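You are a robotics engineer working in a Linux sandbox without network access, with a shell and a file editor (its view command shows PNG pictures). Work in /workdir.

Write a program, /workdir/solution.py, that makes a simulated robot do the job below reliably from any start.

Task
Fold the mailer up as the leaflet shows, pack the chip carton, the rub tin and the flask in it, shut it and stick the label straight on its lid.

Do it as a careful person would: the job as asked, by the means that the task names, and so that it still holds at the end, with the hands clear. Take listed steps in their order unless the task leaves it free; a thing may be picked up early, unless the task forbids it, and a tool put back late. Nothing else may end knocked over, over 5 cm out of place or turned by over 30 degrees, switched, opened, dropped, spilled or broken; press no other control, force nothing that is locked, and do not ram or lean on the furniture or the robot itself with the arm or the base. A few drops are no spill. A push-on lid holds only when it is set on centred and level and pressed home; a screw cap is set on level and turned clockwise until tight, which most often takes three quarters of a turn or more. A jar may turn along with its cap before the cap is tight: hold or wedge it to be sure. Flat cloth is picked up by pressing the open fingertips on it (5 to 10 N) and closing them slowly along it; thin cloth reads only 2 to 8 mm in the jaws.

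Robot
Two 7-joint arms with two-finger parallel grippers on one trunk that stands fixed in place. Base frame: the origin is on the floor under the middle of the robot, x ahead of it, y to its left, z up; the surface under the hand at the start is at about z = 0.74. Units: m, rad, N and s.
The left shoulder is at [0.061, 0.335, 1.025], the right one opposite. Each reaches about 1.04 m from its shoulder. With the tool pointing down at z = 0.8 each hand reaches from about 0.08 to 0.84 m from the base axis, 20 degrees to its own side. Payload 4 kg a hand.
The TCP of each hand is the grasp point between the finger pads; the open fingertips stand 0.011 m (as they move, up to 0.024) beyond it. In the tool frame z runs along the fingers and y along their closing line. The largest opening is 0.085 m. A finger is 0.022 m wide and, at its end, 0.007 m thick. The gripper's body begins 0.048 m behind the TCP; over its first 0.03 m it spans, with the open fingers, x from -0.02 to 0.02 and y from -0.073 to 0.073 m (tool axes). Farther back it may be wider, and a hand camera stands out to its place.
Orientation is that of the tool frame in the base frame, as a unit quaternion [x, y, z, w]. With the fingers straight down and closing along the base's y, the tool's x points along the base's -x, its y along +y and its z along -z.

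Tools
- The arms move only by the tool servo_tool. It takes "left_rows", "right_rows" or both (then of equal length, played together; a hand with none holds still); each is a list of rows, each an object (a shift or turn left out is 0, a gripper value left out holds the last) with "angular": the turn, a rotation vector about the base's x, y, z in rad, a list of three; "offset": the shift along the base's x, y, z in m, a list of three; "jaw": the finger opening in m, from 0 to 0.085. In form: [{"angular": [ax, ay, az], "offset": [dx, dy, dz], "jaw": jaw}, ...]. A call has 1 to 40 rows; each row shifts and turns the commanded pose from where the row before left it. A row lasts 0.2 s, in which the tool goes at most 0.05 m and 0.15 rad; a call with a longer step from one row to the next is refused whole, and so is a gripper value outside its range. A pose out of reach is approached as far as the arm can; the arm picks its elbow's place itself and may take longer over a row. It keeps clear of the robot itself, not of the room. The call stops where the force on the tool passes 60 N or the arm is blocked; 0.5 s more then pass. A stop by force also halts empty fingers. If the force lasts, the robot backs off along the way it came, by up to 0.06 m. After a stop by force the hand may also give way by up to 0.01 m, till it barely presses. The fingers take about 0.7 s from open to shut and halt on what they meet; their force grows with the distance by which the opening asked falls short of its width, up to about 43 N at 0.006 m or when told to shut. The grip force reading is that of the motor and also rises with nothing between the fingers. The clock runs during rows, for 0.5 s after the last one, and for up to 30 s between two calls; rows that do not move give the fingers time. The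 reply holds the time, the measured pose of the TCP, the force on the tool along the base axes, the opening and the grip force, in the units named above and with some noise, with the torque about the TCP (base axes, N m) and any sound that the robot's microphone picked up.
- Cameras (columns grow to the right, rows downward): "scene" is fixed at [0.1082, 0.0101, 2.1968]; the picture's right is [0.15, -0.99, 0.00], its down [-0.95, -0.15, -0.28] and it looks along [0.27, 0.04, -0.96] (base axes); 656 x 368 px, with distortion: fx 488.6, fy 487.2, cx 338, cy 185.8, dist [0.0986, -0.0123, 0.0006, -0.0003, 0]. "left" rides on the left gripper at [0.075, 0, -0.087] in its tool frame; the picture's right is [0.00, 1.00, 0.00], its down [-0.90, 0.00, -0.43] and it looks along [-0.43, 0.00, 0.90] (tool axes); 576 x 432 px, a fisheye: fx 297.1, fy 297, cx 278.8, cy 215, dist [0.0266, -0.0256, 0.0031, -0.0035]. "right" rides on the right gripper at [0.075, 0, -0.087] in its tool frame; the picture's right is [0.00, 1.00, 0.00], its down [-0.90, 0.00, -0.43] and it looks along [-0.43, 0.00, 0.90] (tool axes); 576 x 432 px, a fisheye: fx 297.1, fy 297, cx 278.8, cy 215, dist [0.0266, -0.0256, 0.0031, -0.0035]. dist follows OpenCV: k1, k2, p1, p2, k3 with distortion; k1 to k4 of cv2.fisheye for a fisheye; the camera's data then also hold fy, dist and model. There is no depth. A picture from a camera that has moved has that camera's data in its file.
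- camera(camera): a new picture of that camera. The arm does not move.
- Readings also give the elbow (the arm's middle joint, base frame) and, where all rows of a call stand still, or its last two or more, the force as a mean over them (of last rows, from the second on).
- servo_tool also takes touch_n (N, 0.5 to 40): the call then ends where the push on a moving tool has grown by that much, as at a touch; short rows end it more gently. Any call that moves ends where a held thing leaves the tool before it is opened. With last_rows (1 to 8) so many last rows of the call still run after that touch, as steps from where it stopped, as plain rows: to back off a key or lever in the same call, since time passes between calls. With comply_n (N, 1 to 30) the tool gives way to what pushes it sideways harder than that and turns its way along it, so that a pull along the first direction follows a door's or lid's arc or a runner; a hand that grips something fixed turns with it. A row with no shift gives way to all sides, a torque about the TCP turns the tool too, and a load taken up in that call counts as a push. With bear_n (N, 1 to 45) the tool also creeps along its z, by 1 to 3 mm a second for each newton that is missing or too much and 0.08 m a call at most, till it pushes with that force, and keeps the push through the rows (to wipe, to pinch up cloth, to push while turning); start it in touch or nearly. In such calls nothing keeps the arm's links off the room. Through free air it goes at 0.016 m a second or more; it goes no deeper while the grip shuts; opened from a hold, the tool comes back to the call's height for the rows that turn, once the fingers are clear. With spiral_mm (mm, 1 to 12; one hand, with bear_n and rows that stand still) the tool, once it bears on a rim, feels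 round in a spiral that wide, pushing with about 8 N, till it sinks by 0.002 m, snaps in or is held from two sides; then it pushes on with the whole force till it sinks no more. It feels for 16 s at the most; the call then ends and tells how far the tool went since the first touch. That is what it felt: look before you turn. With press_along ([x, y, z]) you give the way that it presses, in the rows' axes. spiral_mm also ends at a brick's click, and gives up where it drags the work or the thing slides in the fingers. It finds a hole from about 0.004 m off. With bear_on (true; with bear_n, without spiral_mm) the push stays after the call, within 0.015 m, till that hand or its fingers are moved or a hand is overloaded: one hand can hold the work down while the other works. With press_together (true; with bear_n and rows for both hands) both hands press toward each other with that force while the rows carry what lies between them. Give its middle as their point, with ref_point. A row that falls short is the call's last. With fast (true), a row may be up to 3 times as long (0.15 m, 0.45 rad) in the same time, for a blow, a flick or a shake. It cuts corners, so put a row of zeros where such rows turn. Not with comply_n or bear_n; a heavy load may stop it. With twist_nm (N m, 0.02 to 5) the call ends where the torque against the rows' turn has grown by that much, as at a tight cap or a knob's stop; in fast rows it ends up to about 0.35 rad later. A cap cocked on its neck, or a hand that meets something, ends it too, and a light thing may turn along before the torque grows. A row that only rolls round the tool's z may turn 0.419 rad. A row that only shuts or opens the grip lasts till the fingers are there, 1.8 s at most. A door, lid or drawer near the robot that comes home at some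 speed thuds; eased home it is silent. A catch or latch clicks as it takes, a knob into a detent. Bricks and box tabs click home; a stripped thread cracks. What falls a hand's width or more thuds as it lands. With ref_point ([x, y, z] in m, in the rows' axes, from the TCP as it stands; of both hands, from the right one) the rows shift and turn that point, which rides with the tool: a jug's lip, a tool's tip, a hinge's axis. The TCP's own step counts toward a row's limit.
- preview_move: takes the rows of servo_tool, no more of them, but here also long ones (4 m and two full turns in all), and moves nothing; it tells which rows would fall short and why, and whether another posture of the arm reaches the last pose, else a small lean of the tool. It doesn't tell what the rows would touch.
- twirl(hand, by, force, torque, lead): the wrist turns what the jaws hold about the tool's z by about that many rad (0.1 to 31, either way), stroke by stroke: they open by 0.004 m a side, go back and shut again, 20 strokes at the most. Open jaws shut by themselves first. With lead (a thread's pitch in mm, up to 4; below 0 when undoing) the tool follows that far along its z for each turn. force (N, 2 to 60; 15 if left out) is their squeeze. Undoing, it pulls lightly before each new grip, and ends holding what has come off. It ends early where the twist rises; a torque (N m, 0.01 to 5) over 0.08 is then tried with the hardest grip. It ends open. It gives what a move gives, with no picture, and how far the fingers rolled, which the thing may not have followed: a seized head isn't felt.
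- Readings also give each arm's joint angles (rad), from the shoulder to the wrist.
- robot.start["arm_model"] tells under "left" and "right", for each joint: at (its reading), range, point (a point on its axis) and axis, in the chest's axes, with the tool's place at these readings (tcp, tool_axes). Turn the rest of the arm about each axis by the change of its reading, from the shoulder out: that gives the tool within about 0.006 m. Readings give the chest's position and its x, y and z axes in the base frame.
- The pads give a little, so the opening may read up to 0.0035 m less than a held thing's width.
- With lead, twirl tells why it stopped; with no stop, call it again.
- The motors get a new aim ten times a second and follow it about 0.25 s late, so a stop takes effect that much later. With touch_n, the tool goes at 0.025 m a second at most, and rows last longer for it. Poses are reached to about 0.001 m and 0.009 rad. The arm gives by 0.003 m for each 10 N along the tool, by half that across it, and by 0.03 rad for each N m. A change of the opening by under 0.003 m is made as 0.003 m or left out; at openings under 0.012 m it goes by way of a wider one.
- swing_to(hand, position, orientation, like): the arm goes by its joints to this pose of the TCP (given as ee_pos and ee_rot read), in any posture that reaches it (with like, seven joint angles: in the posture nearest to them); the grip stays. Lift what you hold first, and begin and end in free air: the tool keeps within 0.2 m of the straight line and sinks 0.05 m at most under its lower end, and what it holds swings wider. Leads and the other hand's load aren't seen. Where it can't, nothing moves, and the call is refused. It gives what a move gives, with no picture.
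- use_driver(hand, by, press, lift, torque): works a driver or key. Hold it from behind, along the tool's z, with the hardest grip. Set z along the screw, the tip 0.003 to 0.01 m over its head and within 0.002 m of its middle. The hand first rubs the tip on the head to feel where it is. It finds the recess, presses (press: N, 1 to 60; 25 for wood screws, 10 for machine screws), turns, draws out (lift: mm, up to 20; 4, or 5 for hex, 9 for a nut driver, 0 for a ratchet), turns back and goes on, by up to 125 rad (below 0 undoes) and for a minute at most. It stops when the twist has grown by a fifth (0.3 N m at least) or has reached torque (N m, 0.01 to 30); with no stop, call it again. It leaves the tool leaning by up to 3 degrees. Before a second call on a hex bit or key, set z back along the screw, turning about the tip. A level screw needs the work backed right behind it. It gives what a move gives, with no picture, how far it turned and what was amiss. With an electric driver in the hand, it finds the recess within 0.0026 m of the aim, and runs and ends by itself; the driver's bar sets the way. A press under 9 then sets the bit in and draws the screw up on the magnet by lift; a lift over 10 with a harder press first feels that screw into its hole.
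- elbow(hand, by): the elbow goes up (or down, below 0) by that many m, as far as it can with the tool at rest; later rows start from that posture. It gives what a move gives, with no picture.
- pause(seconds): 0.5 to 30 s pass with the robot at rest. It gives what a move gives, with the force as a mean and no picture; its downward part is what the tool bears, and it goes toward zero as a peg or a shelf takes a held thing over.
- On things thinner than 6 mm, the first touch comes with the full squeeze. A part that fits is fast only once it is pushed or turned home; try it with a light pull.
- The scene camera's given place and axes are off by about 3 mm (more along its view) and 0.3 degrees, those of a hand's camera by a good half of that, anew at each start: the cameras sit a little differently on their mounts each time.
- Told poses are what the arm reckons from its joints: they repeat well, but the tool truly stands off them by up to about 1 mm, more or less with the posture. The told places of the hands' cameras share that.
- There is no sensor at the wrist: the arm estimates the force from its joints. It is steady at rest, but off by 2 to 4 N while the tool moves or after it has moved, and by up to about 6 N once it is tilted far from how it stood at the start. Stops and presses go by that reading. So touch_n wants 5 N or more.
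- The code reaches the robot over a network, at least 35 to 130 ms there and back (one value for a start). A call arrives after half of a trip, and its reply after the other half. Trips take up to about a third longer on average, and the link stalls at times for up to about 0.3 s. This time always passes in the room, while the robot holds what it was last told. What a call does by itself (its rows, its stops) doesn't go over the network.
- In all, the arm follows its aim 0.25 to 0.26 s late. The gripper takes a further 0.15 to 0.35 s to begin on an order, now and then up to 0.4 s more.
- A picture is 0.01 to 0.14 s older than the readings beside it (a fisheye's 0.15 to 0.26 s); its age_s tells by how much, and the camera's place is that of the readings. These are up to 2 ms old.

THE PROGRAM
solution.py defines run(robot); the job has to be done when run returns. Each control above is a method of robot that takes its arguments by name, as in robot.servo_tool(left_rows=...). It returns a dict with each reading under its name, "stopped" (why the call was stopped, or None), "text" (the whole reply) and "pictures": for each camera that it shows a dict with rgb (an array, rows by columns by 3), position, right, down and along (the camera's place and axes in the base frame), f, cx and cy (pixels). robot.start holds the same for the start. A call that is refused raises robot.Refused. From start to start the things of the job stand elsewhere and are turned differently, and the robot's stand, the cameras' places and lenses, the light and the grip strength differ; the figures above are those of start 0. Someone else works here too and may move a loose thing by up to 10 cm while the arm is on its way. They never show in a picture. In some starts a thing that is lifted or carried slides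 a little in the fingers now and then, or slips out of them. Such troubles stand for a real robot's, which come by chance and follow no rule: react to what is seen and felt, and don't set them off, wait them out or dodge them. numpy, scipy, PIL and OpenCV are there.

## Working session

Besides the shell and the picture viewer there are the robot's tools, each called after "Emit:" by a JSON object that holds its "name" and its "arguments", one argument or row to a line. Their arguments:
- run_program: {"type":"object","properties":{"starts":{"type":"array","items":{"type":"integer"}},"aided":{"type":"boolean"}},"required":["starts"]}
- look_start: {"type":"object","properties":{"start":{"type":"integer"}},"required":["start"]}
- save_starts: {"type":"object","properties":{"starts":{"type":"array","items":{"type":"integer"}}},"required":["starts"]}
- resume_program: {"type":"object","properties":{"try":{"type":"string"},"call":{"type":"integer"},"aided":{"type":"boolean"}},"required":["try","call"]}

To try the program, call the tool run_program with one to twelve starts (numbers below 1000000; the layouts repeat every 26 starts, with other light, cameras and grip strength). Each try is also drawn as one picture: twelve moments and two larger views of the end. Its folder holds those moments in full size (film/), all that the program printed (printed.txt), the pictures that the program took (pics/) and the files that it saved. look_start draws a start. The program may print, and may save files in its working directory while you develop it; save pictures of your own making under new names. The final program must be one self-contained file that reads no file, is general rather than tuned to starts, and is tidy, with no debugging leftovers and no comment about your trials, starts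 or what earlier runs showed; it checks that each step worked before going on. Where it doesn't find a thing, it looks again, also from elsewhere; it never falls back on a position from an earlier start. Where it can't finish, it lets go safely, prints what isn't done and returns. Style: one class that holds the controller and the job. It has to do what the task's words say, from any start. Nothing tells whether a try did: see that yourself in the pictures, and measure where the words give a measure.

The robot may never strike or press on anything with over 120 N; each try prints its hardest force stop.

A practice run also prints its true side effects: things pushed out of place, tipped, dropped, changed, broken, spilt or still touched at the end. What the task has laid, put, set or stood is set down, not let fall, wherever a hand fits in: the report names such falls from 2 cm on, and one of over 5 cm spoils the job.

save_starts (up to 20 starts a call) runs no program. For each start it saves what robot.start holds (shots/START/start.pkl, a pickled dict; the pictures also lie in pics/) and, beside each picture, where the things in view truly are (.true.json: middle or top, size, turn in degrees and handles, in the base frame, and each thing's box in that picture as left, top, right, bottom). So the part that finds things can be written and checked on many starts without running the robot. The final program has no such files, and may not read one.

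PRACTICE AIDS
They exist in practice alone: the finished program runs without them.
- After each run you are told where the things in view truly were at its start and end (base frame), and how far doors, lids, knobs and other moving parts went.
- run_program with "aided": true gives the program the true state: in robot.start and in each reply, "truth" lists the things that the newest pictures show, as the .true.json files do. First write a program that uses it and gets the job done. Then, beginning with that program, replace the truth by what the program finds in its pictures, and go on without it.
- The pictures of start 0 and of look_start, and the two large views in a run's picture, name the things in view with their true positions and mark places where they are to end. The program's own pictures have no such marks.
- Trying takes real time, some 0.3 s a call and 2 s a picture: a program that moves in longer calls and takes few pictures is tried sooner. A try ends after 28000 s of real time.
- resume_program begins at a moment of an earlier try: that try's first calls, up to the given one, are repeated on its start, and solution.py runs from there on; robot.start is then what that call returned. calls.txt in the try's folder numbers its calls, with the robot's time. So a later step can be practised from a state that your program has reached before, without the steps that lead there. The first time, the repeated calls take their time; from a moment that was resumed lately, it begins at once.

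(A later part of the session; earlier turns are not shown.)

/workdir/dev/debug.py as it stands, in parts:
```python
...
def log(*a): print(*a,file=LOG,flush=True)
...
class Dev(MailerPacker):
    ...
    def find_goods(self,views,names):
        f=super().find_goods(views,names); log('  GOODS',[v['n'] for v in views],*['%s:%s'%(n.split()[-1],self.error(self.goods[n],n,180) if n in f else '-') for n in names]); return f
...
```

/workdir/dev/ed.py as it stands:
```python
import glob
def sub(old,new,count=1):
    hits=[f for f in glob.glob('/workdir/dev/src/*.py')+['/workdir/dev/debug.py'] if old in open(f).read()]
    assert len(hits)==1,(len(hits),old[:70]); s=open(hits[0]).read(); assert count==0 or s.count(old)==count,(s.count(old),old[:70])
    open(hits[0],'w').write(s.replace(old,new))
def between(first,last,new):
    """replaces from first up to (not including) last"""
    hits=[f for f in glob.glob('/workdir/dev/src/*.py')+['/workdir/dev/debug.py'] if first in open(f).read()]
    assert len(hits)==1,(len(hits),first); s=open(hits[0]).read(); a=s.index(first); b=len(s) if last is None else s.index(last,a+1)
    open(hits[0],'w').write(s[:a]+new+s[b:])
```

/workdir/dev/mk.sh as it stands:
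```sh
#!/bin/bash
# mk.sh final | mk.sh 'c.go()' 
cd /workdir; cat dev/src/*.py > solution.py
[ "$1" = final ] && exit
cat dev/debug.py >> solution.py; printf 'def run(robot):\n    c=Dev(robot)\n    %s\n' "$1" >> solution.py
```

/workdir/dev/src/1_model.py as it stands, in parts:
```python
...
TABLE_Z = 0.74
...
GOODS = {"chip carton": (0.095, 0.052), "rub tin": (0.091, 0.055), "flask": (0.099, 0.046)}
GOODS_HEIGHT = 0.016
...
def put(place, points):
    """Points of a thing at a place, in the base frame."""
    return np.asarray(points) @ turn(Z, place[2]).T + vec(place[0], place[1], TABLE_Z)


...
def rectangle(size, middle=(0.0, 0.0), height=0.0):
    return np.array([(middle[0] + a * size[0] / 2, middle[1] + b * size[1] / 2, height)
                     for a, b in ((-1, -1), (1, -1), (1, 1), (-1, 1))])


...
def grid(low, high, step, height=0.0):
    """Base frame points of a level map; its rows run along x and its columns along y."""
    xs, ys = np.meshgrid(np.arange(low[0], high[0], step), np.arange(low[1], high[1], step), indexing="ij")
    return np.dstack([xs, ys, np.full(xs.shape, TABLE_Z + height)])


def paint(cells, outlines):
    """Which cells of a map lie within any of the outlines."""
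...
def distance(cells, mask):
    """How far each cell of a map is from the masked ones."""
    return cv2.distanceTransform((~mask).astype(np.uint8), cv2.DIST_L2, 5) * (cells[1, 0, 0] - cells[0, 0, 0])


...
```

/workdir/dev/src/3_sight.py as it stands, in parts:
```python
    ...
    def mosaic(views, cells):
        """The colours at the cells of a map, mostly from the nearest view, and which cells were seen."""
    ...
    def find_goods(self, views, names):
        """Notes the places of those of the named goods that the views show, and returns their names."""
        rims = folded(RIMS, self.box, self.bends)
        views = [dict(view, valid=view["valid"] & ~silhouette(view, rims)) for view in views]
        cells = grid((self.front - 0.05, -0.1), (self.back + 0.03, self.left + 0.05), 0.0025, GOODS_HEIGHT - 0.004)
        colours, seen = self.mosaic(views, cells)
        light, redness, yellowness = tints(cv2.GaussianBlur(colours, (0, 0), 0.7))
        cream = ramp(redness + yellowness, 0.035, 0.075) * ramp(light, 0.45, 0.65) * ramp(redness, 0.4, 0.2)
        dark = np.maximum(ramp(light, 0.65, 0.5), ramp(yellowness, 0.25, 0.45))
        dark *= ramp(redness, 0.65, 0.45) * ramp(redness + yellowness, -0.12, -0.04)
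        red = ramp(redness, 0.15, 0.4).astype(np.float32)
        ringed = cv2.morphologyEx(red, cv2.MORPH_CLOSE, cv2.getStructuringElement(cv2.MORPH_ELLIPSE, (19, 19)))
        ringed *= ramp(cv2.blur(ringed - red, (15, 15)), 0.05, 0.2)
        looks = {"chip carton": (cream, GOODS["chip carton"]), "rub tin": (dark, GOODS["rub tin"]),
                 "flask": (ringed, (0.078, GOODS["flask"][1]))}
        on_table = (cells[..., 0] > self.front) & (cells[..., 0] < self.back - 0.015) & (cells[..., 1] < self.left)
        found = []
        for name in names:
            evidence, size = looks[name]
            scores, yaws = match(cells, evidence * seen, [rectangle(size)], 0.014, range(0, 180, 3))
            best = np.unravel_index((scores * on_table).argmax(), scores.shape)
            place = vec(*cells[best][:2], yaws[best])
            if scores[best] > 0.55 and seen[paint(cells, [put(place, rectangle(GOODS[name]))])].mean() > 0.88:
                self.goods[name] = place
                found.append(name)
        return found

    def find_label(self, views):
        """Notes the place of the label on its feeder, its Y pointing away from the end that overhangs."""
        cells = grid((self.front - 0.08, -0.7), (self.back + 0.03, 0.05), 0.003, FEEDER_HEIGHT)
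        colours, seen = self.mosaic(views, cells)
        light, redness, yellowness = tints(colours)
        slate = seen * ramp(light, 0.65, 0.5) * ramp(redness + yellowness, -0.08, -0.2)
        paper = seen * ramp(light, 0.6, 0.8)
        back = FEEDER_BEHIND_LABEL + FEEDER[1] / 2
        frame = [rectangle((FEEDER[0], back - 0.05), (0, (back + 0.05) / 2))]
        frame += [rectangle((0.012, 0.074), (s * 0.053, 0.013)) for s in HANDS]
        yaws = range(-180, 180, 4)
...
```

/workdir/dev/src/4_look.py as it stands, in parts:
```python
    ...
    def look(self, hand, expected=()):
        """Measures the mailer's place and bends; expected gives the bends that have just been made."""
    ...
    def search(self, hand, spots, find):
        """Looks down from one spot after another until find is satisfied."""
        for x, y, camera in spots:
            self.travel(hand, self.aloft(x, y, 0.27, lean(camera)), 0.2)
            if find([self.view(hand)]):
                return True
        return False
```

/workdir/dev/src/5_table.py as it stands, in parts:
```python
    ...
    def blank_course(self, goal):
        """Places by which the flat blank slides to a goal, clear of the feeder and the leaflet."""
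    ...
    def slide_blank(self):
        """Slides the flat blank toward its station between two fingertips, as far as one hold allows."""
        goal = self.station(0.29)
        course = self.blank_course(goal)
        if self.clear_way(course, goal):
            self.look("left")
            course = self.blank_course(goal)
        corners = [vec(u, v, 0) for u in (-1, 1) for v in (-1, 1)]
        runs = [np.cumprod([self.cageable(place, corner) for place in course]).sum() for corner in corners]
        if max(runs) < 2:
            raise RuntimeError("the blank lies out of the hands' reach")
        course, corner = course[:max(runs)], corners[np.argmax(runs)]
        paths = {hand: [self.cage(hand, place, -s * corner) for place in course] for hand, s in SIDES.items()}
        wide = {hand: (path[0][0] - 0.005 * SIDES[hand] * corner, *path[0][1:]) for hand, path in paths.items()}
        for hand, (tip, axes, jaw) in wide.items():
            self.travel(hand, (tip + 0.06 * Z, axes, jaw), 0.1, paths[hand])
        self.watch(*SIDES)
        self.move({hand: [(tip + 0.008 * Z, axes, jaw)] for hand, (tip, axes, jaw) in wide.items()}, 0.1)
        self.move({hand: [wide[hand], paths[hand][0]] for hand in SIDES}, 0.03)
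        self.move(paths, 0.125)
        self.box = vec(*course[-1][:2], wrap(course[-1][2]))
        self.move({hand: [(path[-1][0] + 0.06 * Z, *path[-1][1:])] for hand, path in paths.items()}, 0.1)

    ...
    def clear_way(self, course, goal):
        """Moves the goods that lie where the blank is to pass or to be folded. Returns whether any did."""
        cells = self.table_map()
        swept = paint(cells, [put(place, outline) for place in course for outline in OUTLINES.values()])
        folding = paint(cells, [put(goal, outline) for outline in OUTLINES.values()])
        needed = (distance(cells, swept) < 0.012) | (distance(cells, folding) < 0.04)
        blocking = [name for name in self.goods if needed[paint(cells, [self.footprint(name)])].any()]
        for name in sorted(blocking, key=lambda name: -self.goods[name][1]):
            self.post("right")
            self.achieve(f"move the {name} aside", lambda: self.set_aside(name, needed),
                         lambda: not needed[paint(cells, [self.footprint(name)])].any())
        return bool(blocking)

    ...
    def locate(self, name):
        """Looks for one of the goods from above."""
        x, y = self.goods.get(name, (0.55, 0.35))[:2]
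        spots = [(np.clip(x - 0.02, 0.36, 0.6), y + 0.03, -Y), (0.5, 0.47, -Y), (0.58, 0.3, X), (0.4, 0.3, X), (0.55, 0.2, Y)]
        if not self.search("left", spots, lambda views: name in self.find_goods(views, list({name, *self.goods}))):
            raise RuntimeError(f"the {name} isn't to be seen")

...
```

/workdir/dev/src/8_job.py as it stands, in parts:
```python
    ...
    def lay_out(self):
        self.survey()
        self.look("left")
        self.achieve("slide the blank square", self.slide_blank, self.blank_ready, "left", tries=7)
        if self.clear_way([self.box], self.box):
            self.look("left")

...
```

```bash
/workdir/dev/L
```

```text
/workdir/runs/056_start5
1 13s unwind<survey*swing_to r(500,-400,310) F(-1,-1,1)  
2 26s unwind<survey*swing_to l(500,420,310) F(-0,-1,1)  
3 27s travel<survey l(520,480,310) F(-2,-2,0)  
4 33s travel<survey r(519,-100,310) F(-1,-1,0)  
9 41s travel<survey r(519,-400,310) F(-1,-1,1)  
10 47s travel<survey l(520,171,310) F(0,-2,1)  
  TABLE 0.334 0.526 0.822
  FIT find_blank [6, 8, 12, 14] 513,-47,46 err (-0.2,0.3,-0.0) share 0.92  0.3s
  GOODS [6, 8, 12, 14] carton:(-4.6,0.4,-1.0) tin:(-0.1,-1.1,-1.0) flask:(-10.9,0.2,-1.0)
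  LABEL [6, 8, 12, 14] (-0.9,0.6,0.3)
15 53s travel<post r(491,-337,200) F(0,-2,1)  
16 56s rise<travel l(419,361,300) F(1,-0,2)  
17 61s travel<post*swing_to l(420,360,300) F(0,-1,-1)  
18 63s travel<post l(492,92,200) F(-2,-2,0)  
  FIT look [20, 22] 512,-47,46 err (-0.2,0.8,-0.1) share 0.99  0.2s
== slide the blank square @22 65.5s
== move the rub tin aside @22 65.5s
23 71s travel<search l(213,295,270) F(-2,-4,0)  
  GOODS [25] carton:(-2.0,17.2,-13.0) tin:(-0.1,-1.1,-4.0) flask:(-9.2,3.2,-1.0)
26 75s travel<pick l(206,260,53) F(-1,-0,0)  
  GOODS [28] tin:(-0.1,-1.1,-1.0)
29 78s pick<set_aside l(206,259,24) F(-1,-1,2) o79.4  
30 79s pick<set_aside l(205,260,3) F(-2,0,1) o79.4  
31 81s pick<set_aside l(206,260,0) F(-5,1,7) o56.3  
32 82s pick<set_aside l(207,260,19) F(-1,-0,1) o56.3  
33 84s set_aside<act l(240,293,19) F(-4,-2,-0) o56.3  
34 84s set_aside<act l(240,293,5) F(-2,-1,2) o56.3  
35 86s set_aside<act l(240,293,0) F(-1,-1,0) o56.3 !! TOUCH 
36 87s let_go<set_aside l(240,293,4) F(-1,-2,0) o70.7  
37 88s let_go<set_aside l(240,292,64) F(-2,-1,-0) o70.7  
38 89s set_aside<act l(240,292,69) F(-2,-1,0)  
  GOODS [40] tin:(-0.4,0.9,0.0)
41 95s travel<post l(86,112,200) F(-1,-1,0)  
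  FIT look [43, 45] 512,-47,46 err (-0.3,0.8,-0.1) share 0.98  0.2s
46 106s travel<slide_blank l(164,79,102) F(-2,-3,-1)  
47 107s travel<slide_blank l(167,78,61) F(-1,0,1)  
48 109s travel<slide_blank r(-168,-79,59) F(-2,-1,-1)  
  FIT watch [50, 52] 513,-46,46 err (0.2,0.6,-0.2) share 0.87  0.1s
53 113s slide_blank<act l(166,78,7) F(-3,-1,2) r(-168,-79,7) F(-2,-0,-0)  
54 114s slide_blank<act l(161,74,-0) F(-2,-2,1) r(-164,-75,-0) F(-2,-1,3)  
55 119s slide_blank<act l(46,-202,5) F(-1,0,3) r(-219,12,0) F(-1,1,2)  | flask(604,243,748,88,0) mailer(532,-108,742,6,0)
56 120s slide_blank<act l(48,-202,63) F(-2,-3,2) r(-220,12,60) F(1,0,-0)  
57 123s travel<post r(-299,-278,200) F(-1,0,2)  
58 132s travel<post l(13,11,196) F(-1,-0,1)  
59 133s travel<post l(10,22,200) F(-1,-2,1)  
  FIT look [61, 63] 531,-108,6 err (-0.6,0.1,0.4) share 0.97  0.2s
== slide the blank square @63 135.1s
64 137s travel<post r(-52,-286,200) F(-1,-1,0)  
== move the flask aside @64 137.0s
65 141s travel<search l(75,360,270) F(-1,-2,2)  
  GOODS [67] carton:(-2.6,1.8,-1.0) flask:(-8.0,-0.4,-1.0) tin:(-1.8,-2.3,0.0)
68 146s travel<pick l(111,331,53) F(-1,-0,2)  
  GOODS [70] flask:(-8.0,-0.4,-1.0)
71 148s pick<set_aside l(110,331,23) F(0,-0,2) o70.1  
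72 150s pick<set_aside l(110,331,3) F(-1,-4,1) o70.1  
73 152s pick<set_aside l(111,331,0) F(-3,-3,6) o46.4  
74 153s pick<set_aside l(110,332,20) F(-1,-2,-1) o46.4  
75 154s set_aside<act l(138,358,19) F(-0,-1,0) o46.4  
76 155s set_aside<act l(139,358,6) F(-2,-2,1) o46.4  
77 156s set_aside<act l(139,358,0) F(-3,-3,2) o46.4 !! TOUCH 
78 157s let_go<set_aside l(139,358,3) F(-3,-3,2) o61.1  
79 158s let_go<set_aside l(138,358,63) F(1,-2,0) o61.1  
80 160s set_aside<act l(138,358,70) F(1,-2,1)  
  GOODS [82] flask:(-9.0,0.5,-1.0)
83 166s travel<post l(-6,141,199) F(-1,-0,1)  
  FIT look [85, 87] 531,-108,7 err (-0.7,0.0,-0.3) share 0.98  0.2s
88 177s travel<slide_blank l(-161,80,101) F(-1,-1,2)  
89 178s travel<slide_blank l(-165,79,59) F(-1,-1,1)  
90 181s travel<slide_blank r(163,-78,61) F(-0,-1,0)  
  FIT watch [92, 94] 531,-109,7 err (-1.4,-0.7,-0.4) share 0.81  0.1s
95 185s slide_blank<act l(-165,78,7) F(-1,-1,2) r(164,-78,8) F(0,-0,1)  
96 187s slide_blank<act l(-161,73,-0) F(-3,-1,4) r(159,-73,0) F(0,-1,1)  
97 193s slide_blank<act l(15,249,-0) F(-2,-3,8) r(-158,-56,0) F(-0,-3,0)  | mailer(449,-20,742,-89,0)
98 194s slide_blank<act l(15,249,59) F(-1,-1,0) r(-157,-56,60) F(0,0,0)  
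99 196s travel<post r(-125,-189,200) F(-1,-1,-0)  
100 199s travel<post l(-76,239,199) F(1,-1,-1)  
  FIT look [102, 104] 449,-19,-89 err (-0.5,0.3,0.6) share 0.97  0.2s
END 201s
```

```bash
cd /workdir; ls runs/056_start5/pics | head -30; python - <<'E'
from PIL import Image; import glob
d='runs/056_start5/pics/'
fs=[glob.glob(d+'%03d_left.png'%n)[0] for n in (28,67,70,82)]
o=Image.new('RGB',(1152,864))
for i,f in enumerate(fs): o.paste(Image.open(f),(i%2*576,i//2*432))
o.save('pics/m.png')
E
```

```text
000_left.json
000_left.png
000_right.json
000_right.png
000_scene.json
000_scene.png
009_left.json
009_left.png
011_right.json
011_right.png
017_left.json
017_left.png
019_right.json
019_right.png
027_right.json
027_right.png
029_left.json
029_left.png
033_left.json
033_left.png
037_left.json
037_left.png
051_left.json
051_left.png
055_right.json
055_right.png
057_left.json
057_left.png
063_left.json
063_left.pngTraceback (most recent call last):
  File "<stdin>", line 3, in <module>
IndexError: list index out of range
```

View /workdir/pics/m.png

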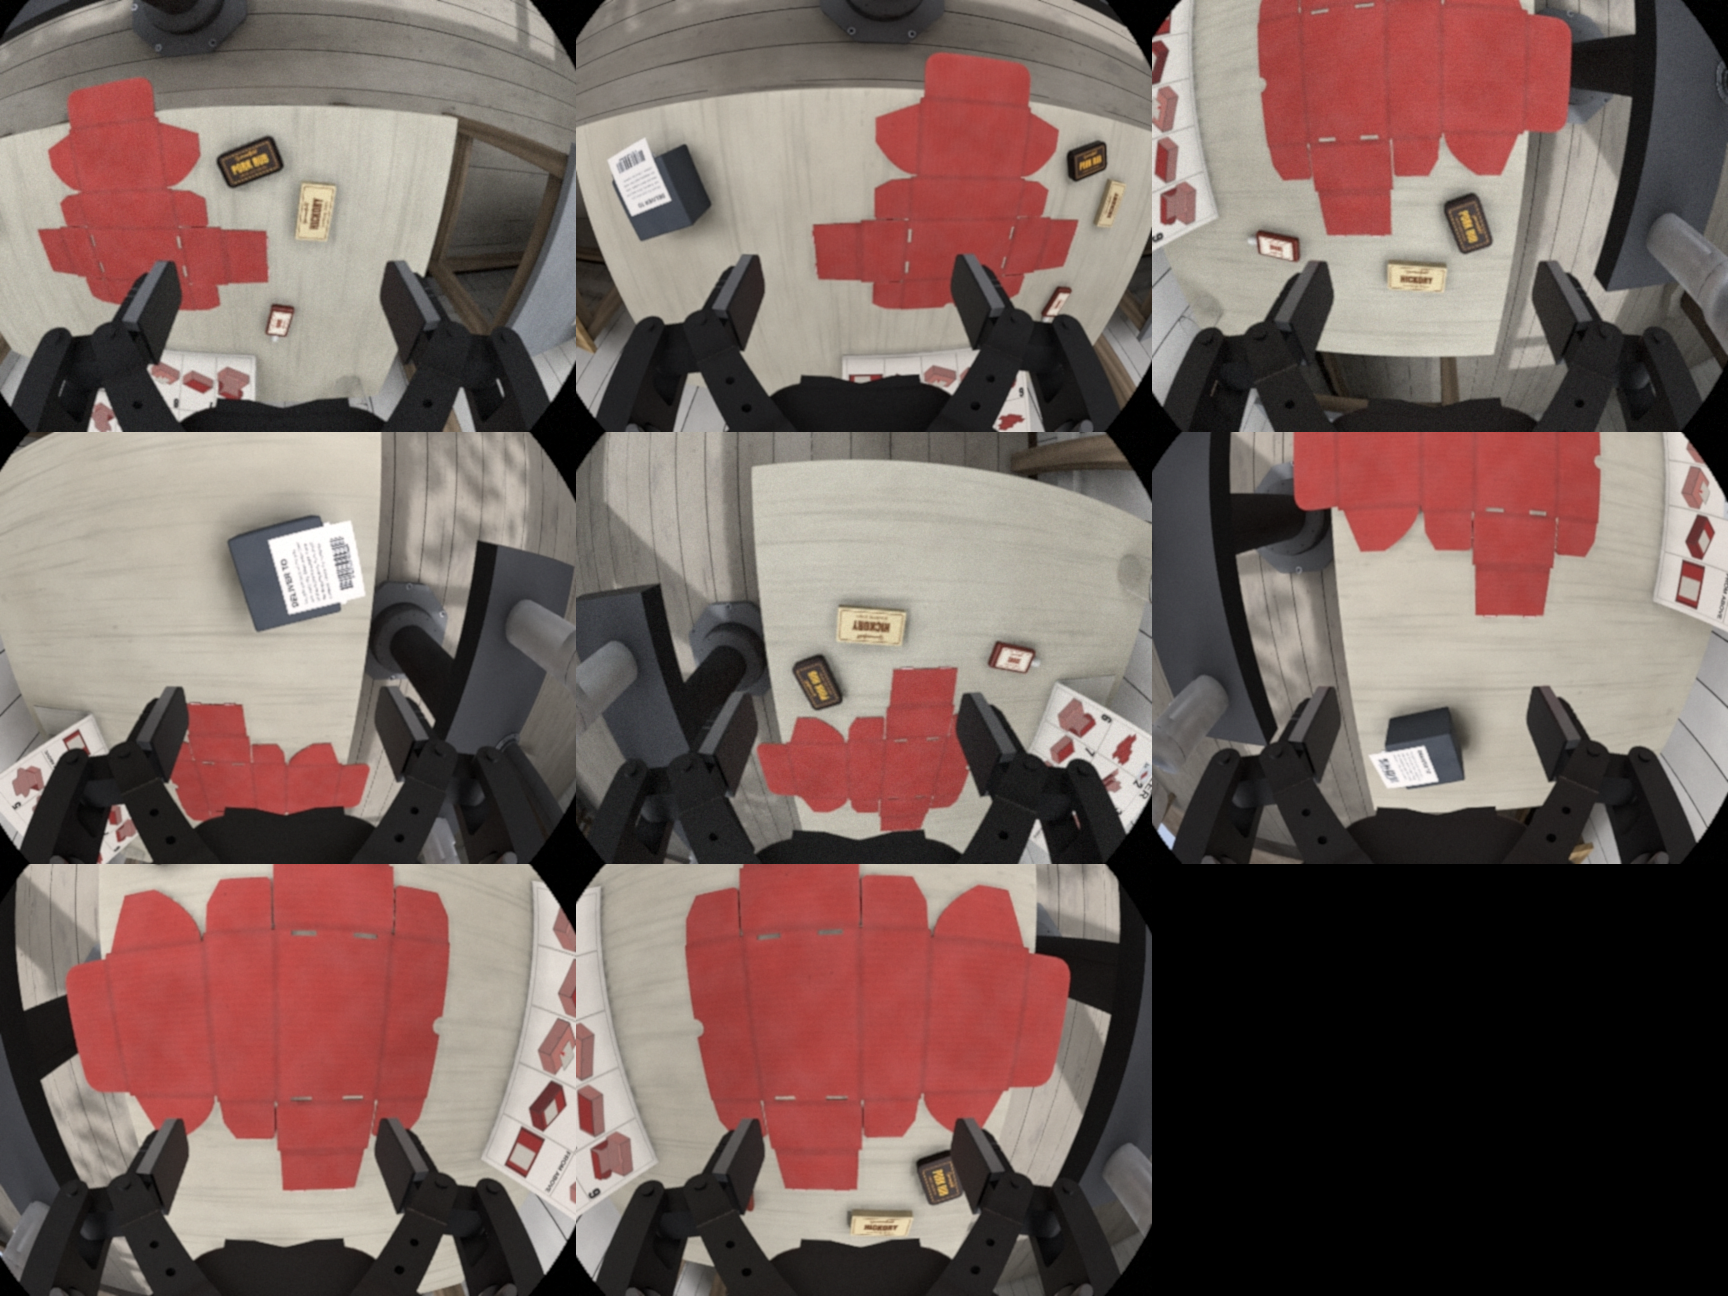

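```bash
cd /workdir; cat > dev/pic.py <<'E'
"""pic.py run call...  -> pics/m.png"""
import sys,glob,numpy as np
from PIL import Image
def files(d):
    cams=[int(l.split()[0]) for l in open(d+'/calls.txt') if l.split()[3]=='camera']
    fs=[f for f in sorted(glob.glob(d+'/pics/*.png'),key=lambda f:int(f.split('/')[-1].split('_')[0])) if int(f.split('/')[-1].split('_')[0])>0]
    return dict(zip(cams[::-1],fs[::-1]))
if __name__=='__main__':
    d=glob.glob('/workdir/runs/%s*'%sys.argv[1])[0]; F=files(d); fs=[F[int(a)] for a in sys.argv[2:]]; n=min(len(fs),2 if len(fs)<5 else 3)
    o=Image.new('RGB',(576*n,432*((len(fs)+n-1)//n)))
    for i,f in enumerate(fs): o.paste(Image.open(f),(i%n*576,i//n*432))
    o.save('/workdir/pics/m.png'); print([f.split('/')[-1] for f in fs])
E
python dev/pic.py 056 28 70
```

```text
['037_left.png', '087_left.png']
```

View /workdir/pics/m.png

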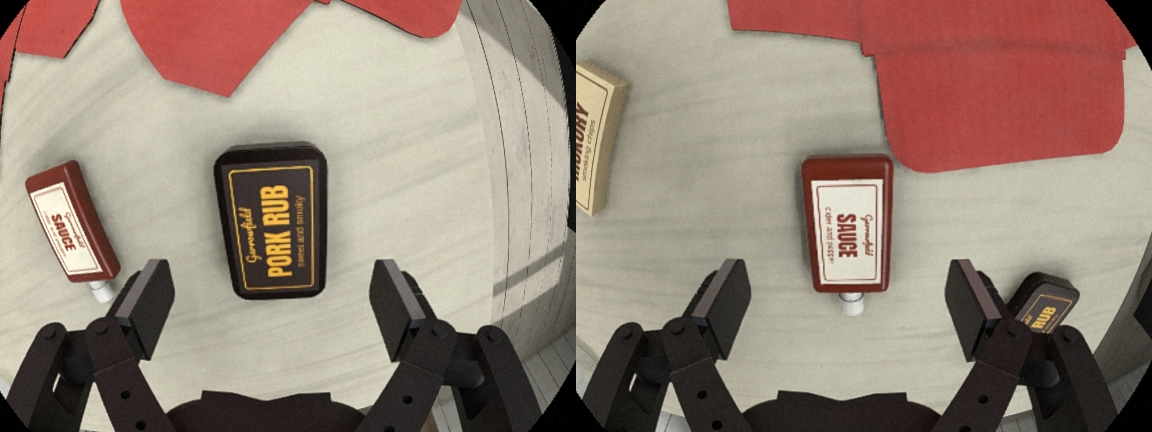

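```bash
cd /workdir/dev; cat off.py t_goods.py
```

```text
"""offline harness for the perception"""
import pickle,json,glob,sys,time
from PIL import Image
exec(open('/workdir/dev/src/1_model.py').read())
np.set_printoptions(precision=3,suppress=True,linewidth=200)
exec('class Sight:\n'+open('/workdir/dev/src/3_sight.py').read())
class Off(Sight):
    def __init__(s):
        s.mounts={h:np.zeros(6) for h in SIDES}; s.mount_information=np.diag(1/np.tile([0.002]*3+[0.0035]*3,2)**2)
        s.table_colour={h:np.full(3,190.) for h in SIDES}; s.bends=dict.fromkeys(HINGES,0.0); s.goods={}; s.box=s.label=None; s.robot=s
    def pause(s,t): pass
    def camera(s,camera): return {'pictures':{camera:s.pic}}
    def arm(s,h):
        R=Rotation.from_quat(s.now[h+'_ee_rot']).as_matrix(); j=s.now[h+'_opening']; c,r=hull((np.array(s.now[h+'_ee_pos'])+R[:,2]*tip_length(j),R,j))
        fore=np.linspace(np.array(s.now[h+'_ee_pos'])-0.31*R[:,2],s.now[h+'_elbow'],6)
        return np.vstack([c,fore]),np.r_[r,[0.055]*6]
    def see(s,h,pic,now): s.pic,s.now=pic,now; return s.view(h)
def err(p,t,per=360): return '(%.1f,%.1f,%.1f)'%(*((p[:2]-t['centre'][:2])*1000),(p[2]-t['yaw']+per/2)%per-per/2)
exec(open('/workdir/dev/off.py').read().replace("exec('class Sight:\\n'+open('/workdir/dev/src/3_sight.py').read())","exec('class Sight:\\n'+open('/workdir/dev/src/3_sight.py').read().replace('            if scores[best] > 0.55','            self.sc[name]=(scores[best],place,(scores*on_table*(np.linalg.norm(cells[...,:2]-place[:2],axis=-1)>0.07)).max())\\n            if scores[best] > 0.55'))"))
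import collections
good=collections.defaultdict(list); bad=collections.defaultdict(list); second=collections.defaultdict(list);miss=collections.defaultdict(list)
for d in sorted(glob.glob('/workdir/shots/*')):
    st=pickle.load(open(d+'/start.pkl','rb')); T={}
    for f in glob.glob(d+'/pics/*.true.json'):
        for t in json.load(open(f))['things']: T[t['name']]=t
    if 'mailer' not in T: continue
    c=Off(); c.sc={}; V=[c.see(h,st['pictures'][h],st) for h in SIDES]; c.box=vec(*T['mailer']['centre'][:2],T['mailer']['yaw'])
    xs=[T[n]['centre'][0] for n in list(GOODS)+['mailer'] if n in T]
    c.front,c.back,c.left=min(xs)-0.05,max(xs)+0.06,0.53+0.1*any(T[n]['centre'][1]>0.48 for n in GOODS if n in T)
    F=c.find_goods(V,GOODS)
    for n in GOODS:
        second[n].append(round(float(c.sc[n][2]),2))
        if n in T and n not in F: miss[n].append((d.split('/')[-1],round(float(c.sc[n][0]),2)))
        if n in T and n in F:
            e=np.linalg.norm(c.sc[n][1][:2]-T[n]['centre'][:2])
            (good if e<0.03 else bad)[n].append((round(float(c.sc[n][0]),2),int(e*1000),int(abs((c.sc[n][1][2]-T[n]['yaw']+90)%180-90))) if e<0.03 else (d.split('/')[-1],round(float(c.sc[n][0]),2),c.sc[n][1]))
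for n in GOODS: print(n,len(good[n]),sorted(good[n])[:5],np.max(good[n],0),'2nd',sorted(second[n])[-4:],'miss',miss[n],'\n  BAD',bad[n])
```

```bash
cd /workdir/dev; python - <<'E'
from ed import *
sub('''            if scores[best] > 0.55 and seen[paint(cells, [put(place, rectangle(GOODS[name]))])].mean() > 0.88:
                self.goods[name] = place
                found.append(name)
        return found
''','''            if scores[best] > 0.55 and seen[paint(cells, [put(place, rectangle(GOODS[name]))])].mean() > 0.88:
                self.goods[name] = self.with_cap(views, place) if name == "flask" else place
                found.append(name)
        return found

    def with_cap(self, views, place):
        """The middle of the flask together with its cap, given the middle of its body."""
        def contrast(end):
            patch = grid((0.046, -0.016), (0.056, 0.0161), 0.001, -TABLE_Z + GOODS_HEIGHT / 2) * [end, 1, 1]
            colours, seen = self.mosaic(views, put(place, patch))
            across = np.diff(cv2.GaussianBlur(colours, (0, 0), 1), axis=1) * (seen[:, 1:] & seen[:, :-1])[..., None]
            return abs(across.mean(0)).sum()

        return np.r_[put(place, 0.009 * max((-1, 1), key=contrast) * X)[:2], place[2]]
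''')
sub('''        if self.clear_way(course, goal):
            self.look("left")
            course = self.blank_course(goal)
''','''        if self.clear_way(course, goal):
            return
''')
sub('self.blank_ready, "left", tries=7)','self.blank_ready, "left", tries=10)')
sub("(distance(cells, swept) < 0.012)","(distance(cells, swept) < 0.016)")
E
sed -i 's/e=np.linalg.norm(c.sc\[n\]\[1\]\[:2\]-T/e=np.linalg.norm(c.goods[n][:2]-T/' t_goods.py; sed -i 's/^for n in GOODS: print/print([g[1] for g in good["flask"]])\nfor n in GOODS: print/' t_goods.py; python t_goods.py
```

```text
[8, 4, 5, 3, 2, 7, 3, 6, 3, 1, 8, 9, 7, 3, 1, 3, 3, 7, 2, 4, 2, 0, 0, 3, 4, 5, 8, 4, 1, 7]
chip carton 35 [(0.66, 25, 67), (0.7, 12, 12), (0.72, 4, 0), (0.72, 6, 2), (0.74, 7, 1)] [ 0.95 25.   67.  ] 2nd [0.42, 0.43, 0.45, 0.48] miss [('104', 0.37), ('20', 0.67)] 
  BAD [('2', 0.62, array([  0.731,   0.278, 171.   ]))]
rub tin 35 [(0.72, 5, 2), (0.77, 2, 1), (0.83, 12, 1), (0.84, 3, 3), (0.84, 6, 0)] [ 0.95 12.    5.  ] 2nd [0.49, 0.49, 0.49, 0.55] miss [('12', 0.49), ('16', 0.39), ('19', 0.53)] 
  BAD []
flask 30 [(0.56, 3, 1), (0.6, 7, 16), (0.62, 4, 2), (0.63, 7, 3), (0.63, 7, 3)] [ 0.86  9.   16.  ] 2nd [0.09, 0.11, 0.16, 0.43] miss [('1', 0.5), ('15', 0.19), ('25', 0.05), ('3', 0.04), ('320', 0.28), ('347', 0.68), ('6', 0.53), ('8', 0.13)] 
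  BAD []
```

```bash
cd /workdir/dev; python - <<'E'
from ed import *
sub("lambda views: name in self.find_goods(views, list({name, *self.goods}))","lambda views: self.find_goods(views, [name])")
E
cat > S <<'E'
#!/usr/bin/env python
"""S [runprefix ...] : summary of logs; S -r run a b : lines of calls a..b"""
import sys,glob,re
a=sys.argv[1:]
if a and a[0]=='-r':
    d=glob.glob('/workdir/runs/%s*'%a[1])[0]; n=0
    for l in open(d+'/log.txt'):
        if l[0].isdigit(): n=int(l.split()[0])
        if int(a[2])<=n<=int(a[3]): print(l.rstrip()[:260])
    sys.exit()
brief='-b' in a; a=[x for x in a if x!='-b']
ds=[d for p in a for d in sorted(glob.glob('/workdir/runs/%s*'%p))] or sorted(glob.glob('/workdir/runs/*'))[-1:]
for d in ds:
    print('#',d.split('/')[-1]); crash=False; what=''
    for l in open(d+'/log.txt'):
        l=l.rstrip(); crash|='CRASH' in l
        if l.startswith('=='): what=l[3:]
        if l.startswith('==') and not brief: print(l)
        elif '  FIT' in l:
            sh=float(re.search(r'share (\S+)',l).group(1)); e=re.search(r'err \??\((.*?)\)',l); e=[abs(float(x)) for x in e.group(1).split(',')] if e else [0]
            if (not brief and 'watch' not in l) or sh<0.7 or max(e)>2.5: print(re.sub(r' \S+s$','',l).replace('FIT look ','').replace('share ',''))
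        elif crash or any(k in l for k in('TROUBLE','REFUSED','END','NOTE')): print(what if 'TROUBLE' in l and brief else '',l[:300])
        elif '!!' in l and 'TOUCH' not in l and not (brief and 'click' in l): print(l[:230])
    print(open(d+'/printed.txt').read()[:900],end='')
E
chmod +x S; cd ..; dev/mk.sh 'c.go(0,9)'
```

```text
(no output)
```

Emit:
{"name": "run_program", "arguments": {
  "starts": [0,17],
  "aided": true
}}

```text
start 0: the program ran to its end; ended at 616 s after 270 calls; force stops 1, the hardest at 60 N; side effects: none; picture: runs/057_start0/film.png
truly, at the start (base frame, m): mailer middle [0.407, 0.144, 0.741], turned -90.0 degrees; chip carton middle [0.7, 0.331, 0.748], turned 56.0 degrees; mailer inside top [0.411, 0.144, 0.743], turned -90.0 degrees; rub tin middle [0.433, 0.473, 0.748], turned -138.0 degrees; flask middle [0.624, 0.475, 0.748], turned 126.0 degrees; label middle [0.418, -0.3, 0.815], turned -84.0 degrees; mailer right outer wall middle [0.406, 0.01, 0.741], turned to -0.0 degrees (shut 90.0, open 0.0); mailer right front ear middle [0.313, 0.024, 0.741], turned to -0.0 degrees (shut 90.0, open 0.0); mailer right wall top middle [0.406, -0.028, 0.741], turned to 0.0 degrees (shut 90.0, open 0.0); mailer right inner wall middle [0.406, -0.067, 0.741], turned to 0.0 degrees (shut 90.0, open 0.0); mailer right back ear middle [0.5, 0.022, 0.741], turned to 0.0 degrees (shut 90.0, open 0.0); mailer front wall middle [0.313, 0.145, 0.741], turned to 0.0 degrees (shut 90.0, open 0.0); mailer back wall middle [0.502, 0.144, 0.741], turned to -0.0 degrees (shut 90.0, open 0.0); mailer right lid wing middle [0.594, 0.029, 0.741], turned to 0.0 degrees (shut 90.0, open 0.0); mailer left inner wall middle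 [0.409, 0.356, 0.741], turned to 0.0 degrees (shut 90.0, open 0.0); mailer left wall top middle [0.409, 0.317, 0.741], turned to 0.0 degrees (shut 90.0, open 0.0)
truly, at the end (base frame, m): mailer middle [0.449, 0.06, 0.741], turned -90.0 degrees; chip carton middle [0.7, 0.331, 0.748], turned 56.0 degrees; mailer inside top [0.453, 0.06, 0.743], turned -90.0 degrees; rub tin middle [0.433, 0.473, 0.748], turned -138.0 degrees; flask middle [0.624, 0.475, 0.748], turned 126.0 degrees; label middle [0.418, -0.3, 0.815], turned -84.0 degrees; mailer right front ear middle [0.375, -0.057, 0.775], turned to -34.1 degrees (shut 90.0, open 0.0); mailer front wall middle [0.389, 0.06, 0.777], turned to 87.9 degrees (shut 90.0, open 0.0); mailer left lid wing middle [0.52, 0.174, 0.869], turned to 1.0 degrees (shut 90.0, open 0.0); mailer right lid wing middle [0.521, -0.053, 0.869], turned to 0.0 degrees (shut 90.0, open 0.0); mailer left wall top middle [0.449, 0.156, 0.813], turned to 79.0 degrees (shut 90.0, open 0.0); mailer right outer wall middle [0.45, -0.074, 0.742], turned to 0.2 degrees (shut 90.0, open 0.0); mailer lid middle [0.521, 0.061, 0.869], turned to 0.2 degrees (shut 90.0, open 0.0); mailer right wall top middle [0.45, -0.113, 0.742], turned to -0.5 degrees (shut 90.0, open 0.0); mailer right back ear middle [0.527, -0.056, 0.774], turned to -35.0 degrees (shut 90.0, open 0.0); mailer back wall middle [0.512, 0.061, 0.777], turned to 84.4 degrees (shut 90.0, open 0.0)
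truly, parts that move: mailer right outer wall turns from 90 (shut) to 0 (open) degrees: -0 at the start, -0.6 to 0.3 on the way, 0.2 at the end; mailer right front ear turns from 90 (shut) to 0 (open) degrees: -0 at the start, -69.5 to -0 on the way, -34.1 at the end; mailer right wall top turns from 90 (shut) to 0 (open) degrees: 0 at the start, -0.9 to 0 on the way, -0.5 at the end; mailer right inner wall turns from 90 (shut) to 0 (open) degrees: 0 at the start, 0 to 1.1 on the way, 0.7 at the end; mailer right back ear turns from 90 (shut) to 0 (open) degrees: 0 at the start, -68.2 to 0.3 on the way, -35 at the end; mailer front wall turns from 90 (shut) to 0 (open) degrees: 0 at the start, 0 to 160.7 on the way, 87.9 at the end; mailer back wall turns from 90 (shut) to 0 (open) degrees: -0 at the start, -0 to 160.3 on the way, 84.4 at the end; mailer right lid wing turns from 90 (shut) to 0 (open) degrees: 0 at the start, 0 to 0.1 on the way, 0 at the end
Trying to crease the front wall: stopped in row 7 (left hand): the force on the tool passed its limit at 60 N (the readings are from after the stop); the commanded pose is now the measured one
Stopped: couldn't roll the left side over. Not done: close the left side, close the right side, pack the goods, shut the lid.

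start 17: the program ran to its end; ended at 1040 s after 485 calls; force stops 1, the hardest at 60 N; side effects: none; picture: runs/057_start17/film.png
truly, at the start (base frame, m): mailer middle [0.435, 0.029, 0.741], turned -86.0 degrees; chip carton middle [0.531, 0.374, 0.748], turned 33.0 degrees; mailer inside top [0.439, 0.03, 0.743], turned -86.0 degrees; rub tin middle [0.609, 0.51, 0.748], turned 135.0 degrees; flask middle [0.698, 0.334, 0.748], turned 78.0 degrees; label middle [0.462, -0.363, 0.815], turned -58.0 degrees; mailer left inner wall middle [0.419, 0.24, 0.741], turned to 0.0 degrees (shut 90.0, open 0.0); mailer left wall top middle [0.421, 0.202, 0.741], turned to 0.0 degrees (shut 90.0, open 0.0); mailer left outer wall middle [0.424, 0.163, 0.741], turned to -0.0 degrees (shut 90.0, open 0.0); mailer left back ear middle [0.518, 0.158, 0.741], turned to 0.0 degrees (shut 90.0, open 0.0); mailer right outer wall middle [0.445, -0.104, 0.741], turned to -0.0 degrees (shut 90.0, open 0.0); mailer right wall top middle [0.448, -0.143, 0.741], turned to 0.0 degrees (shut 90.0, open 0.0); mailer right inner wall middle [0.451, -0.181, 0.741], turned to 0.0 degrees (shut 90.0, open 0.0); mailer right back ear middle [0.537, -0.085, 0.741], turned to 0.0 degrees (shut 90.0, open 0.0); mailer left front ear middle [0.333, 0.143, 0.741], turned to -0.0 degrees (shut 90.0, open 0.0); mailer right front ear middle [0.351, -0.099, 0.741], turned to -0.0 degrees (shut 90.0, open 0.0)
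truly, at the end (base frame, m): mailer middle [0.579, 0.103, 0.741], turned -89.0 degrees; chip carton middle [0.57, 0.103, 0.751], turned 0.0 degrees; mailer inside top [0.583, 0.103, 0.743], turned -89.0 degrees; rub tin middle [0.573, 0.103, 0.767], turned 1.0 degrees; flask middle [0.577, 0.104, 0.783], turned 3.0 degrees; label middle [0.462, -0.363, 0.815], turned -58.0 degrees; mailer left lid wing middle [0.574, 0.185, 0.824], turned to 99.9 degrees (shut 90.0, open 0.0); mailer left wall top middle [0.578, 0.198, 0.813], turned to 80.5 degrees (shut 90.0, open 0.0); mailer tuck flap middle [0.511, 0.102, 0.875], turned to 42.4 degrees (shut 90.0, open 0.0); mailer left outer wall middle [0.578, 0.201, 0.777], turned to 89.7 degrees (shut 90.0, open 0.0); mailer left inner wall middle [0.578, 0.194, 0.779], turned to 98.9 degrees (shut 90.0, open 0.0); mailer lid middle [0.59, 0.103, 0.846], turned to 53.7 degrees (shut 90.0, open 0.0); mailer front wall middle [0.52, 0.102, 0.777], turned to 90.7 degrees (shut 90.0, open 0.0); label feeder middle [0.492, -0.344, 0.777], turned -58.0 degrees; mailer right wall top middle [0.58, 0.008, 0.813], turned to 82.1 degrees (shut 90.0, open 0.0); mailer right lid wing middle [0.575, 0.02, 0.824], turned to 99.8 degrees (shut 90.0, open 0.0)
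truly, parts that move: mailer left inner wall turns from 90 (shut) to 0 (open) degrees: 0 at the start, 0 to 111.1 on the way, 98.9 at the end; mailer left wall top turns from 90 (shut) to 0 (open) degrees: 0 at the start, -0.1 to 90.9 on the way, 80.5 at the end; mailer left outer wall turns from 90 (shut) to 0 (open) degrees: -0 at the start, -0 to 90.3 on the way, 89.7 at the end; mailer left back ear turns from 90 (shut) to 0 (open) degrees: 0 at the start, -71.3 to 147.3 on the way, 89.5 at the end; mailer right outer wall turns from 90 (shut) to 0 (open) degrees: -0 at the start, -1 to 90.3 on the way, 89.7 at the end; mailer right wall top turns from 90 (shut) to 0 (open) degrees: 0 at the start, -0.9 to 98.3 on the way, 82.1 at the end; mailer right inner wall turns from 90 (shut) to 0 (open) degrees: 0 at the start, 0 to 110.5 on the way, 97.3 at the end; mailer right back ear turns from 90 (shut) to 0 (open) degrees: 0 at the start, -71.3 to 151.8 on the way, 89.5 at the end
Trying to shut the lid: stopped in row 1 (left hand): the force on the tool passed its limit at 60 N (the readings are from after the stop); the commanded pose is now the measured one
Stopped: couldn't shut the lid. Not done: shut the lid.
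```

```bash
/workdir/dev/S 057
```

```text
# 057_start0
  FIT find_blank [6, 8, 12, 14] 408,144,-90 err (0.2,0.6,-0.5) 0.97 
  [18, 20] 408,145,-91 err (-0.5,0.6,-0.5) 0.96 
== slide the blank square @20 53.4s
  [36, 38] 449,59,-90 err (0.5,0.2,0.5) 0.98 
== crease the front wall @38 88.5s
51 111s crease_front<act l(-32,36,5) F(-1,-1,4) r(15,-129,13) F(1,-1,-0) !! stopped in row 7 (left hand): the force on the tool passed its limit at 60 N (the readings are from after the  | mailer(455,60,741,-88,0)
 TROUBLE stopped in row 7 (left hand): the force on the tool passed its limit at 60 N (the readings are from after the stop); the commanded pose is now the measured one
  [60, 62] 464,60,-88 err (0.3,-0.1,-0.3) 0.97 fw=15/15
== crease the front wall @62 137.5s
  [83, 85] 464,59,-88 err (0.5,-0.4,-0.2) 0.97 fw=52/50
== crease the back wall @85 198.0s
  [116, 118] 463,59,-88 err (0.4,0.3,0.3) 0.95 fw=52/50 bw=63/62 l=-2/0 lbe=10/10
== stand the back wall up @118 269.2s
  [144, 146] 463,59,-88 err (0.1,0.0,0.4) 0.89 fw=50/49 bw=95/96 l=5/1 lbe=-37/-35
== stand the front wall up @146 320.4s
  [170, 172] 468,59,-86 err (1.1,0.2,-0.3) 0.64 fw=83/93 bw=97/95 l=-1/1 lbe=-36/-35
  [170, 172] 468,59,-86 err (1.1,0.1,-0.3) 0.65 fw=126/93 bw=97/95 l=-1/1 lbe=-36/-35
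== fold the left ears in @172 364.2s
  [174, 176] 468,59,-86 err (1.1,0.1,-0.3) 0.66 fw=126/93 bw=97/95 l=-2/1 lbe=-36/-35
  FIT watch [179] 468,59,-86 err (1.2,0.1,-0.3) 0.59 
  [186] 449,60,-90 err (0.0,-0.5,-0.1) 0.84 fw=126/88 bw=95/91 l=-4/1 lbe=-36/-35
  [203] 449,60,-91 err (0.1,-0.1,-0.5) 0.94 fw=127/88 bw=86/84 l=-2/1 lfe=92/89 lbe=92/85
== roll the left side over @203 448.7s
  [224] 449,121,-90 err (-61.2,-0.7,-0.1) 0.00 fw=128/88 bw=77/84 l=-2/0 lfe=92/89 lbe=92/85 low=54/0 lwt=163/6 liw=97/-2
  [224] 449,60,-90 err (0.3,-1.0,-0.5) 0.96 fw=128/88 bw=86/84 l=-1/0 lfe=92/89 lbe=92/85 low=0/0 lwt=2/6 liw=2/-2
== roll the left side over @224 497.8s
  [246] 449,68,-90 err (-8.4,-1.1,-0.5) 0.71 fw=129/88 bw=88/85 l=-1/0 lfe=92/89 lbe=92/85 low=7/0 lwt=250/9 liw=109/-1
  [246] 449,59,-91 err (0.6,-1.1,-0.5) 0.95 fw=128/88 bw=86/85 l=-1/0 lfe=92/89 lbe=92/85 low=0/0 lwt=3/9 liw=5/-1
== roll the left side over @246 554.8s
  [268] 449,59,-90 err (0.9,-0.5,0.1) 0.89 fw=129/88 bw=86/84 l=-2/0 lfe=97/90 lbe=92/90 low=89/90 lwt=82/79 liw=98/100
 END 616s
Trying to crease the front wall: stopped in row 7 (left hand): the force on the tool passed its limit at 60 N (the readings are from after the stop); the commanded pose is now the measured one
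Stopped: couldn't roll the left side over. Not done: close the left side, close the right side, pack the goods, shut the lid.
# 057_start17
  FIT find_blank [6, 8, 12, 14] 434,31,-85 err (-1.9,-0.6,0.5) 0.95 
  [20, 22] 434,32,-86 err (-3.0,-1.0,0.5) 0.94 
== slide the blank square @22 66.2s
  [37, 39] 448,32,-90 err (-2.1,-0.9,0.4) 0.95 
== crease the front wall @39 93.9s
  [63, 65] 452,33,-91 err (-1.7,0.2,0.4) 0.97 fw=41/40
== crease the back wall @65 161.3s
  [96, 98] 451,34,-90 err (-1.5,-0.6,0.6) 0.96 fw=42/40 bw=63/62 l=1/0 lbe=9/10
== stand the back wall up @98 239.9s
  [125, 127] 451,34,-90 err (-1.6,-0.7,0.5) 0.90 fw=42/40 bw=95/96 l=4/1 lbe=-37/-36
== stand the front wall up @127 294.7s
  [152, 154] 457,35,-92 err (-3.6,-0.5,0.4) 0.68 fw=84/93 bw=94/95 l=5/1 lbe=-38/-36
  [152, 154] 457,35,-92 err (-3.5,-0.4,0.4) 0.68 fw=84/93 bw=94/95 l=3/1 lbe=-37/-36
== fold the left ears in @154 342.0s
  [159, 161] 457,32,-92 err (-0.6,0.0,0.4) 0.65 fw=87/93 bw=95/95 l=2/1 lbe=-36/-36
  FIT watch [164] 456,32,-92 err (-0.7,-0.6,0.2) 0.67 
  [171] 457,34,-91 err (-3.4,-0.8,-0.4) 0.87 fw=84/88 bw=92/89 l=-2/1 lbe=-36/-36
  [185] 457,34,-92 err (-3.3,-1.3,0.4) 0.98 fw=85/88 bw=85/83 l=-1/1 lfe=93/88 lbe=93/84
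== roll the left side over @185 430.6s
199 466s roll_side<act l(-93,6,16) F(-0,-4,28) o9.1 !! heard: click, click | bw=86 liw=99 lwt=81
  [206] 457,32,-91 err (-1.3,-1.0,0.5) 0.99 fw=85/88 bw=91/88 l=-3/0 lfe=93/90 lbe=93/90 low=90/90 lwt=82/81 liw=98/99
== fold the right ears in @206 481.6s
  [211, 213] 457,32,-91 err (-1.4,-0.8,0.6) 0.78 l=-2/0
  [224] 451,139,-90 err (-0.1,0.3,0.2) 0.77 l=-2/0
  [239] 450,139,-90 err (-0.2,-0.6,0.2) 0.98 l=-1/0 rfe=92/89 rbe=93/88
== roll the right side over @239 574.0s
  [259] 451,131,-90 err (8.0,-0.3,-0.1) 0.71 l=6/0 rfe=92/89 rbe=93/88 row=8/0 rwt=258/6 riw=101/0
  [259] 451,139,-90 err (-0.1,-0.4,-0.0) 0.87 l=4/0 rfe=92/89 rbe=93/88 row=2/0 rwt=4/6 riw=0/0
== roll the right side over @259 616.9s
273 652s roll_side<act r(94,4,18) F(3,-4,28) o9.7 !! heard: click, click | riw=99 rwt=81
  [279] 451,140,-90 err (-0.9,-0.1,-0.0) 0.95 l=3/0 rfe=92/90 rbe=93/90 row=90/90 rwt=82/81 riw=98/98
== move the mailer @279 660.2s
  [287, 289] 479,-30,-90 err (-1.8,-0.2,-0.2) 0.91 l=3/0
== pack the chip carton @289 680.6s
  [291, 293] 479,-30,-90 err (-1.8,-0.2,-0.2) 0.91 l=3/0
== pack the rub tin @307 714.0s
  [310, 312] 479,-30,-90 err (-2.4,-0.2,-0.2) 0.91 l=3/0
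  FIT watch [322] 480,-29,-91 err (-2.6,0.6,-0.6) 0.94 
== pack the flask @326 746.8s
  [329, 331] 479,-30,-90 err (-2.3,-0.2,-0.2) 0.89 l=3/0
  [351, 353] 479,-30,-90 err (-2.3,-0.1,-0.2) 0.91 l=3/0
== move the mailer @353 786.1s
  [355, 357] 479,-30,-90 err (-2.3,-0.1,-0.2) 0.91 l=3/0
  [371, 373] 531,100,-90 err (-1.8,-0.3,0.1) 0.92 l=2/0
== fold the left wing in @373 815.5s
  [393, 395] 535,99,-90 err (-1.4,-0.1,0.1) 0.94 l=2/1 lw=99/100
== fold the right wing in @395 861.2s
  [414, 416] 537,100,-90 err (-1.0,-0.0,0.3) 0.94 l=0/0 lw=98/100 rw=97/100
== fold the tuck @416 915.0s
  [432, 434] 556,100,-90 err (-1.3,-0.2,0.2) 0.89 l=4/2 t=49/48 lw=99/100 rw=97/100
== shut the lid @434 955.0s
444 977s shut<act l(2,-40,116) F(-1,-1,6) !! stopped in row 1 (left hand): the force on the tool passed its limit at 60 N (the readings are from after the  | carton(538,99,751,0,0) flask(543,99,783,2,0) l=39 mailer(543,98,741,-90,
 TROUBLE stopped in row 1 (left hand): the force on the tool passed its limit at 60 N (the readings are from after the stop); the commanded pose is now the measured one
  [449, 451] 530,104,-89 err (-1.6,-0.8,-0.5) 0.78 l=18/18 t=85/51 lw=99/100 rw=98/100
  [449, 451] 530,104,-89 err (-1.6,-0.8,-0.5) 0.77 l=18/18 t=48/51 lw=99/100 rw=98/100
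== shut the lid @451 983.7s
  [466, 468] 555,104,-89 err (-1.9,-2.7,0.7) 0.83 l=53/52 t=40/42 lw=99/100 rw=98/100
  [466, 468] 556,104,-89 err (-1.8,-2.4,0.9) 0.67 l=75/52 t=97/42 lw=99/100 rw=98/100
== shut the lid @468 1011.0s
  FIT watch [471] 555,104,-89 err (-2.1,-2.9,1.3) 0.82 
  [483, 485] 577,105,-89 err (-1.6,-1.8,0.1) 0.75 l=55/54 t=40/42 lw=99/100 rw=98/100
  [483, 485] 577,105,-89 err (-1.6,-1.8,0.1) 0.76 l=55/54 t=40/42 lw=99/100 rw=98/100
 END 1040s
Trying to shut the lid: stopped in row 1 (left hand): the force on the tool passed its limit at 60 N (the readings are from after the stop); the commanded pose is now the measured one
Stopped: couldn't shut the lid. Not done: shut the lid.
```

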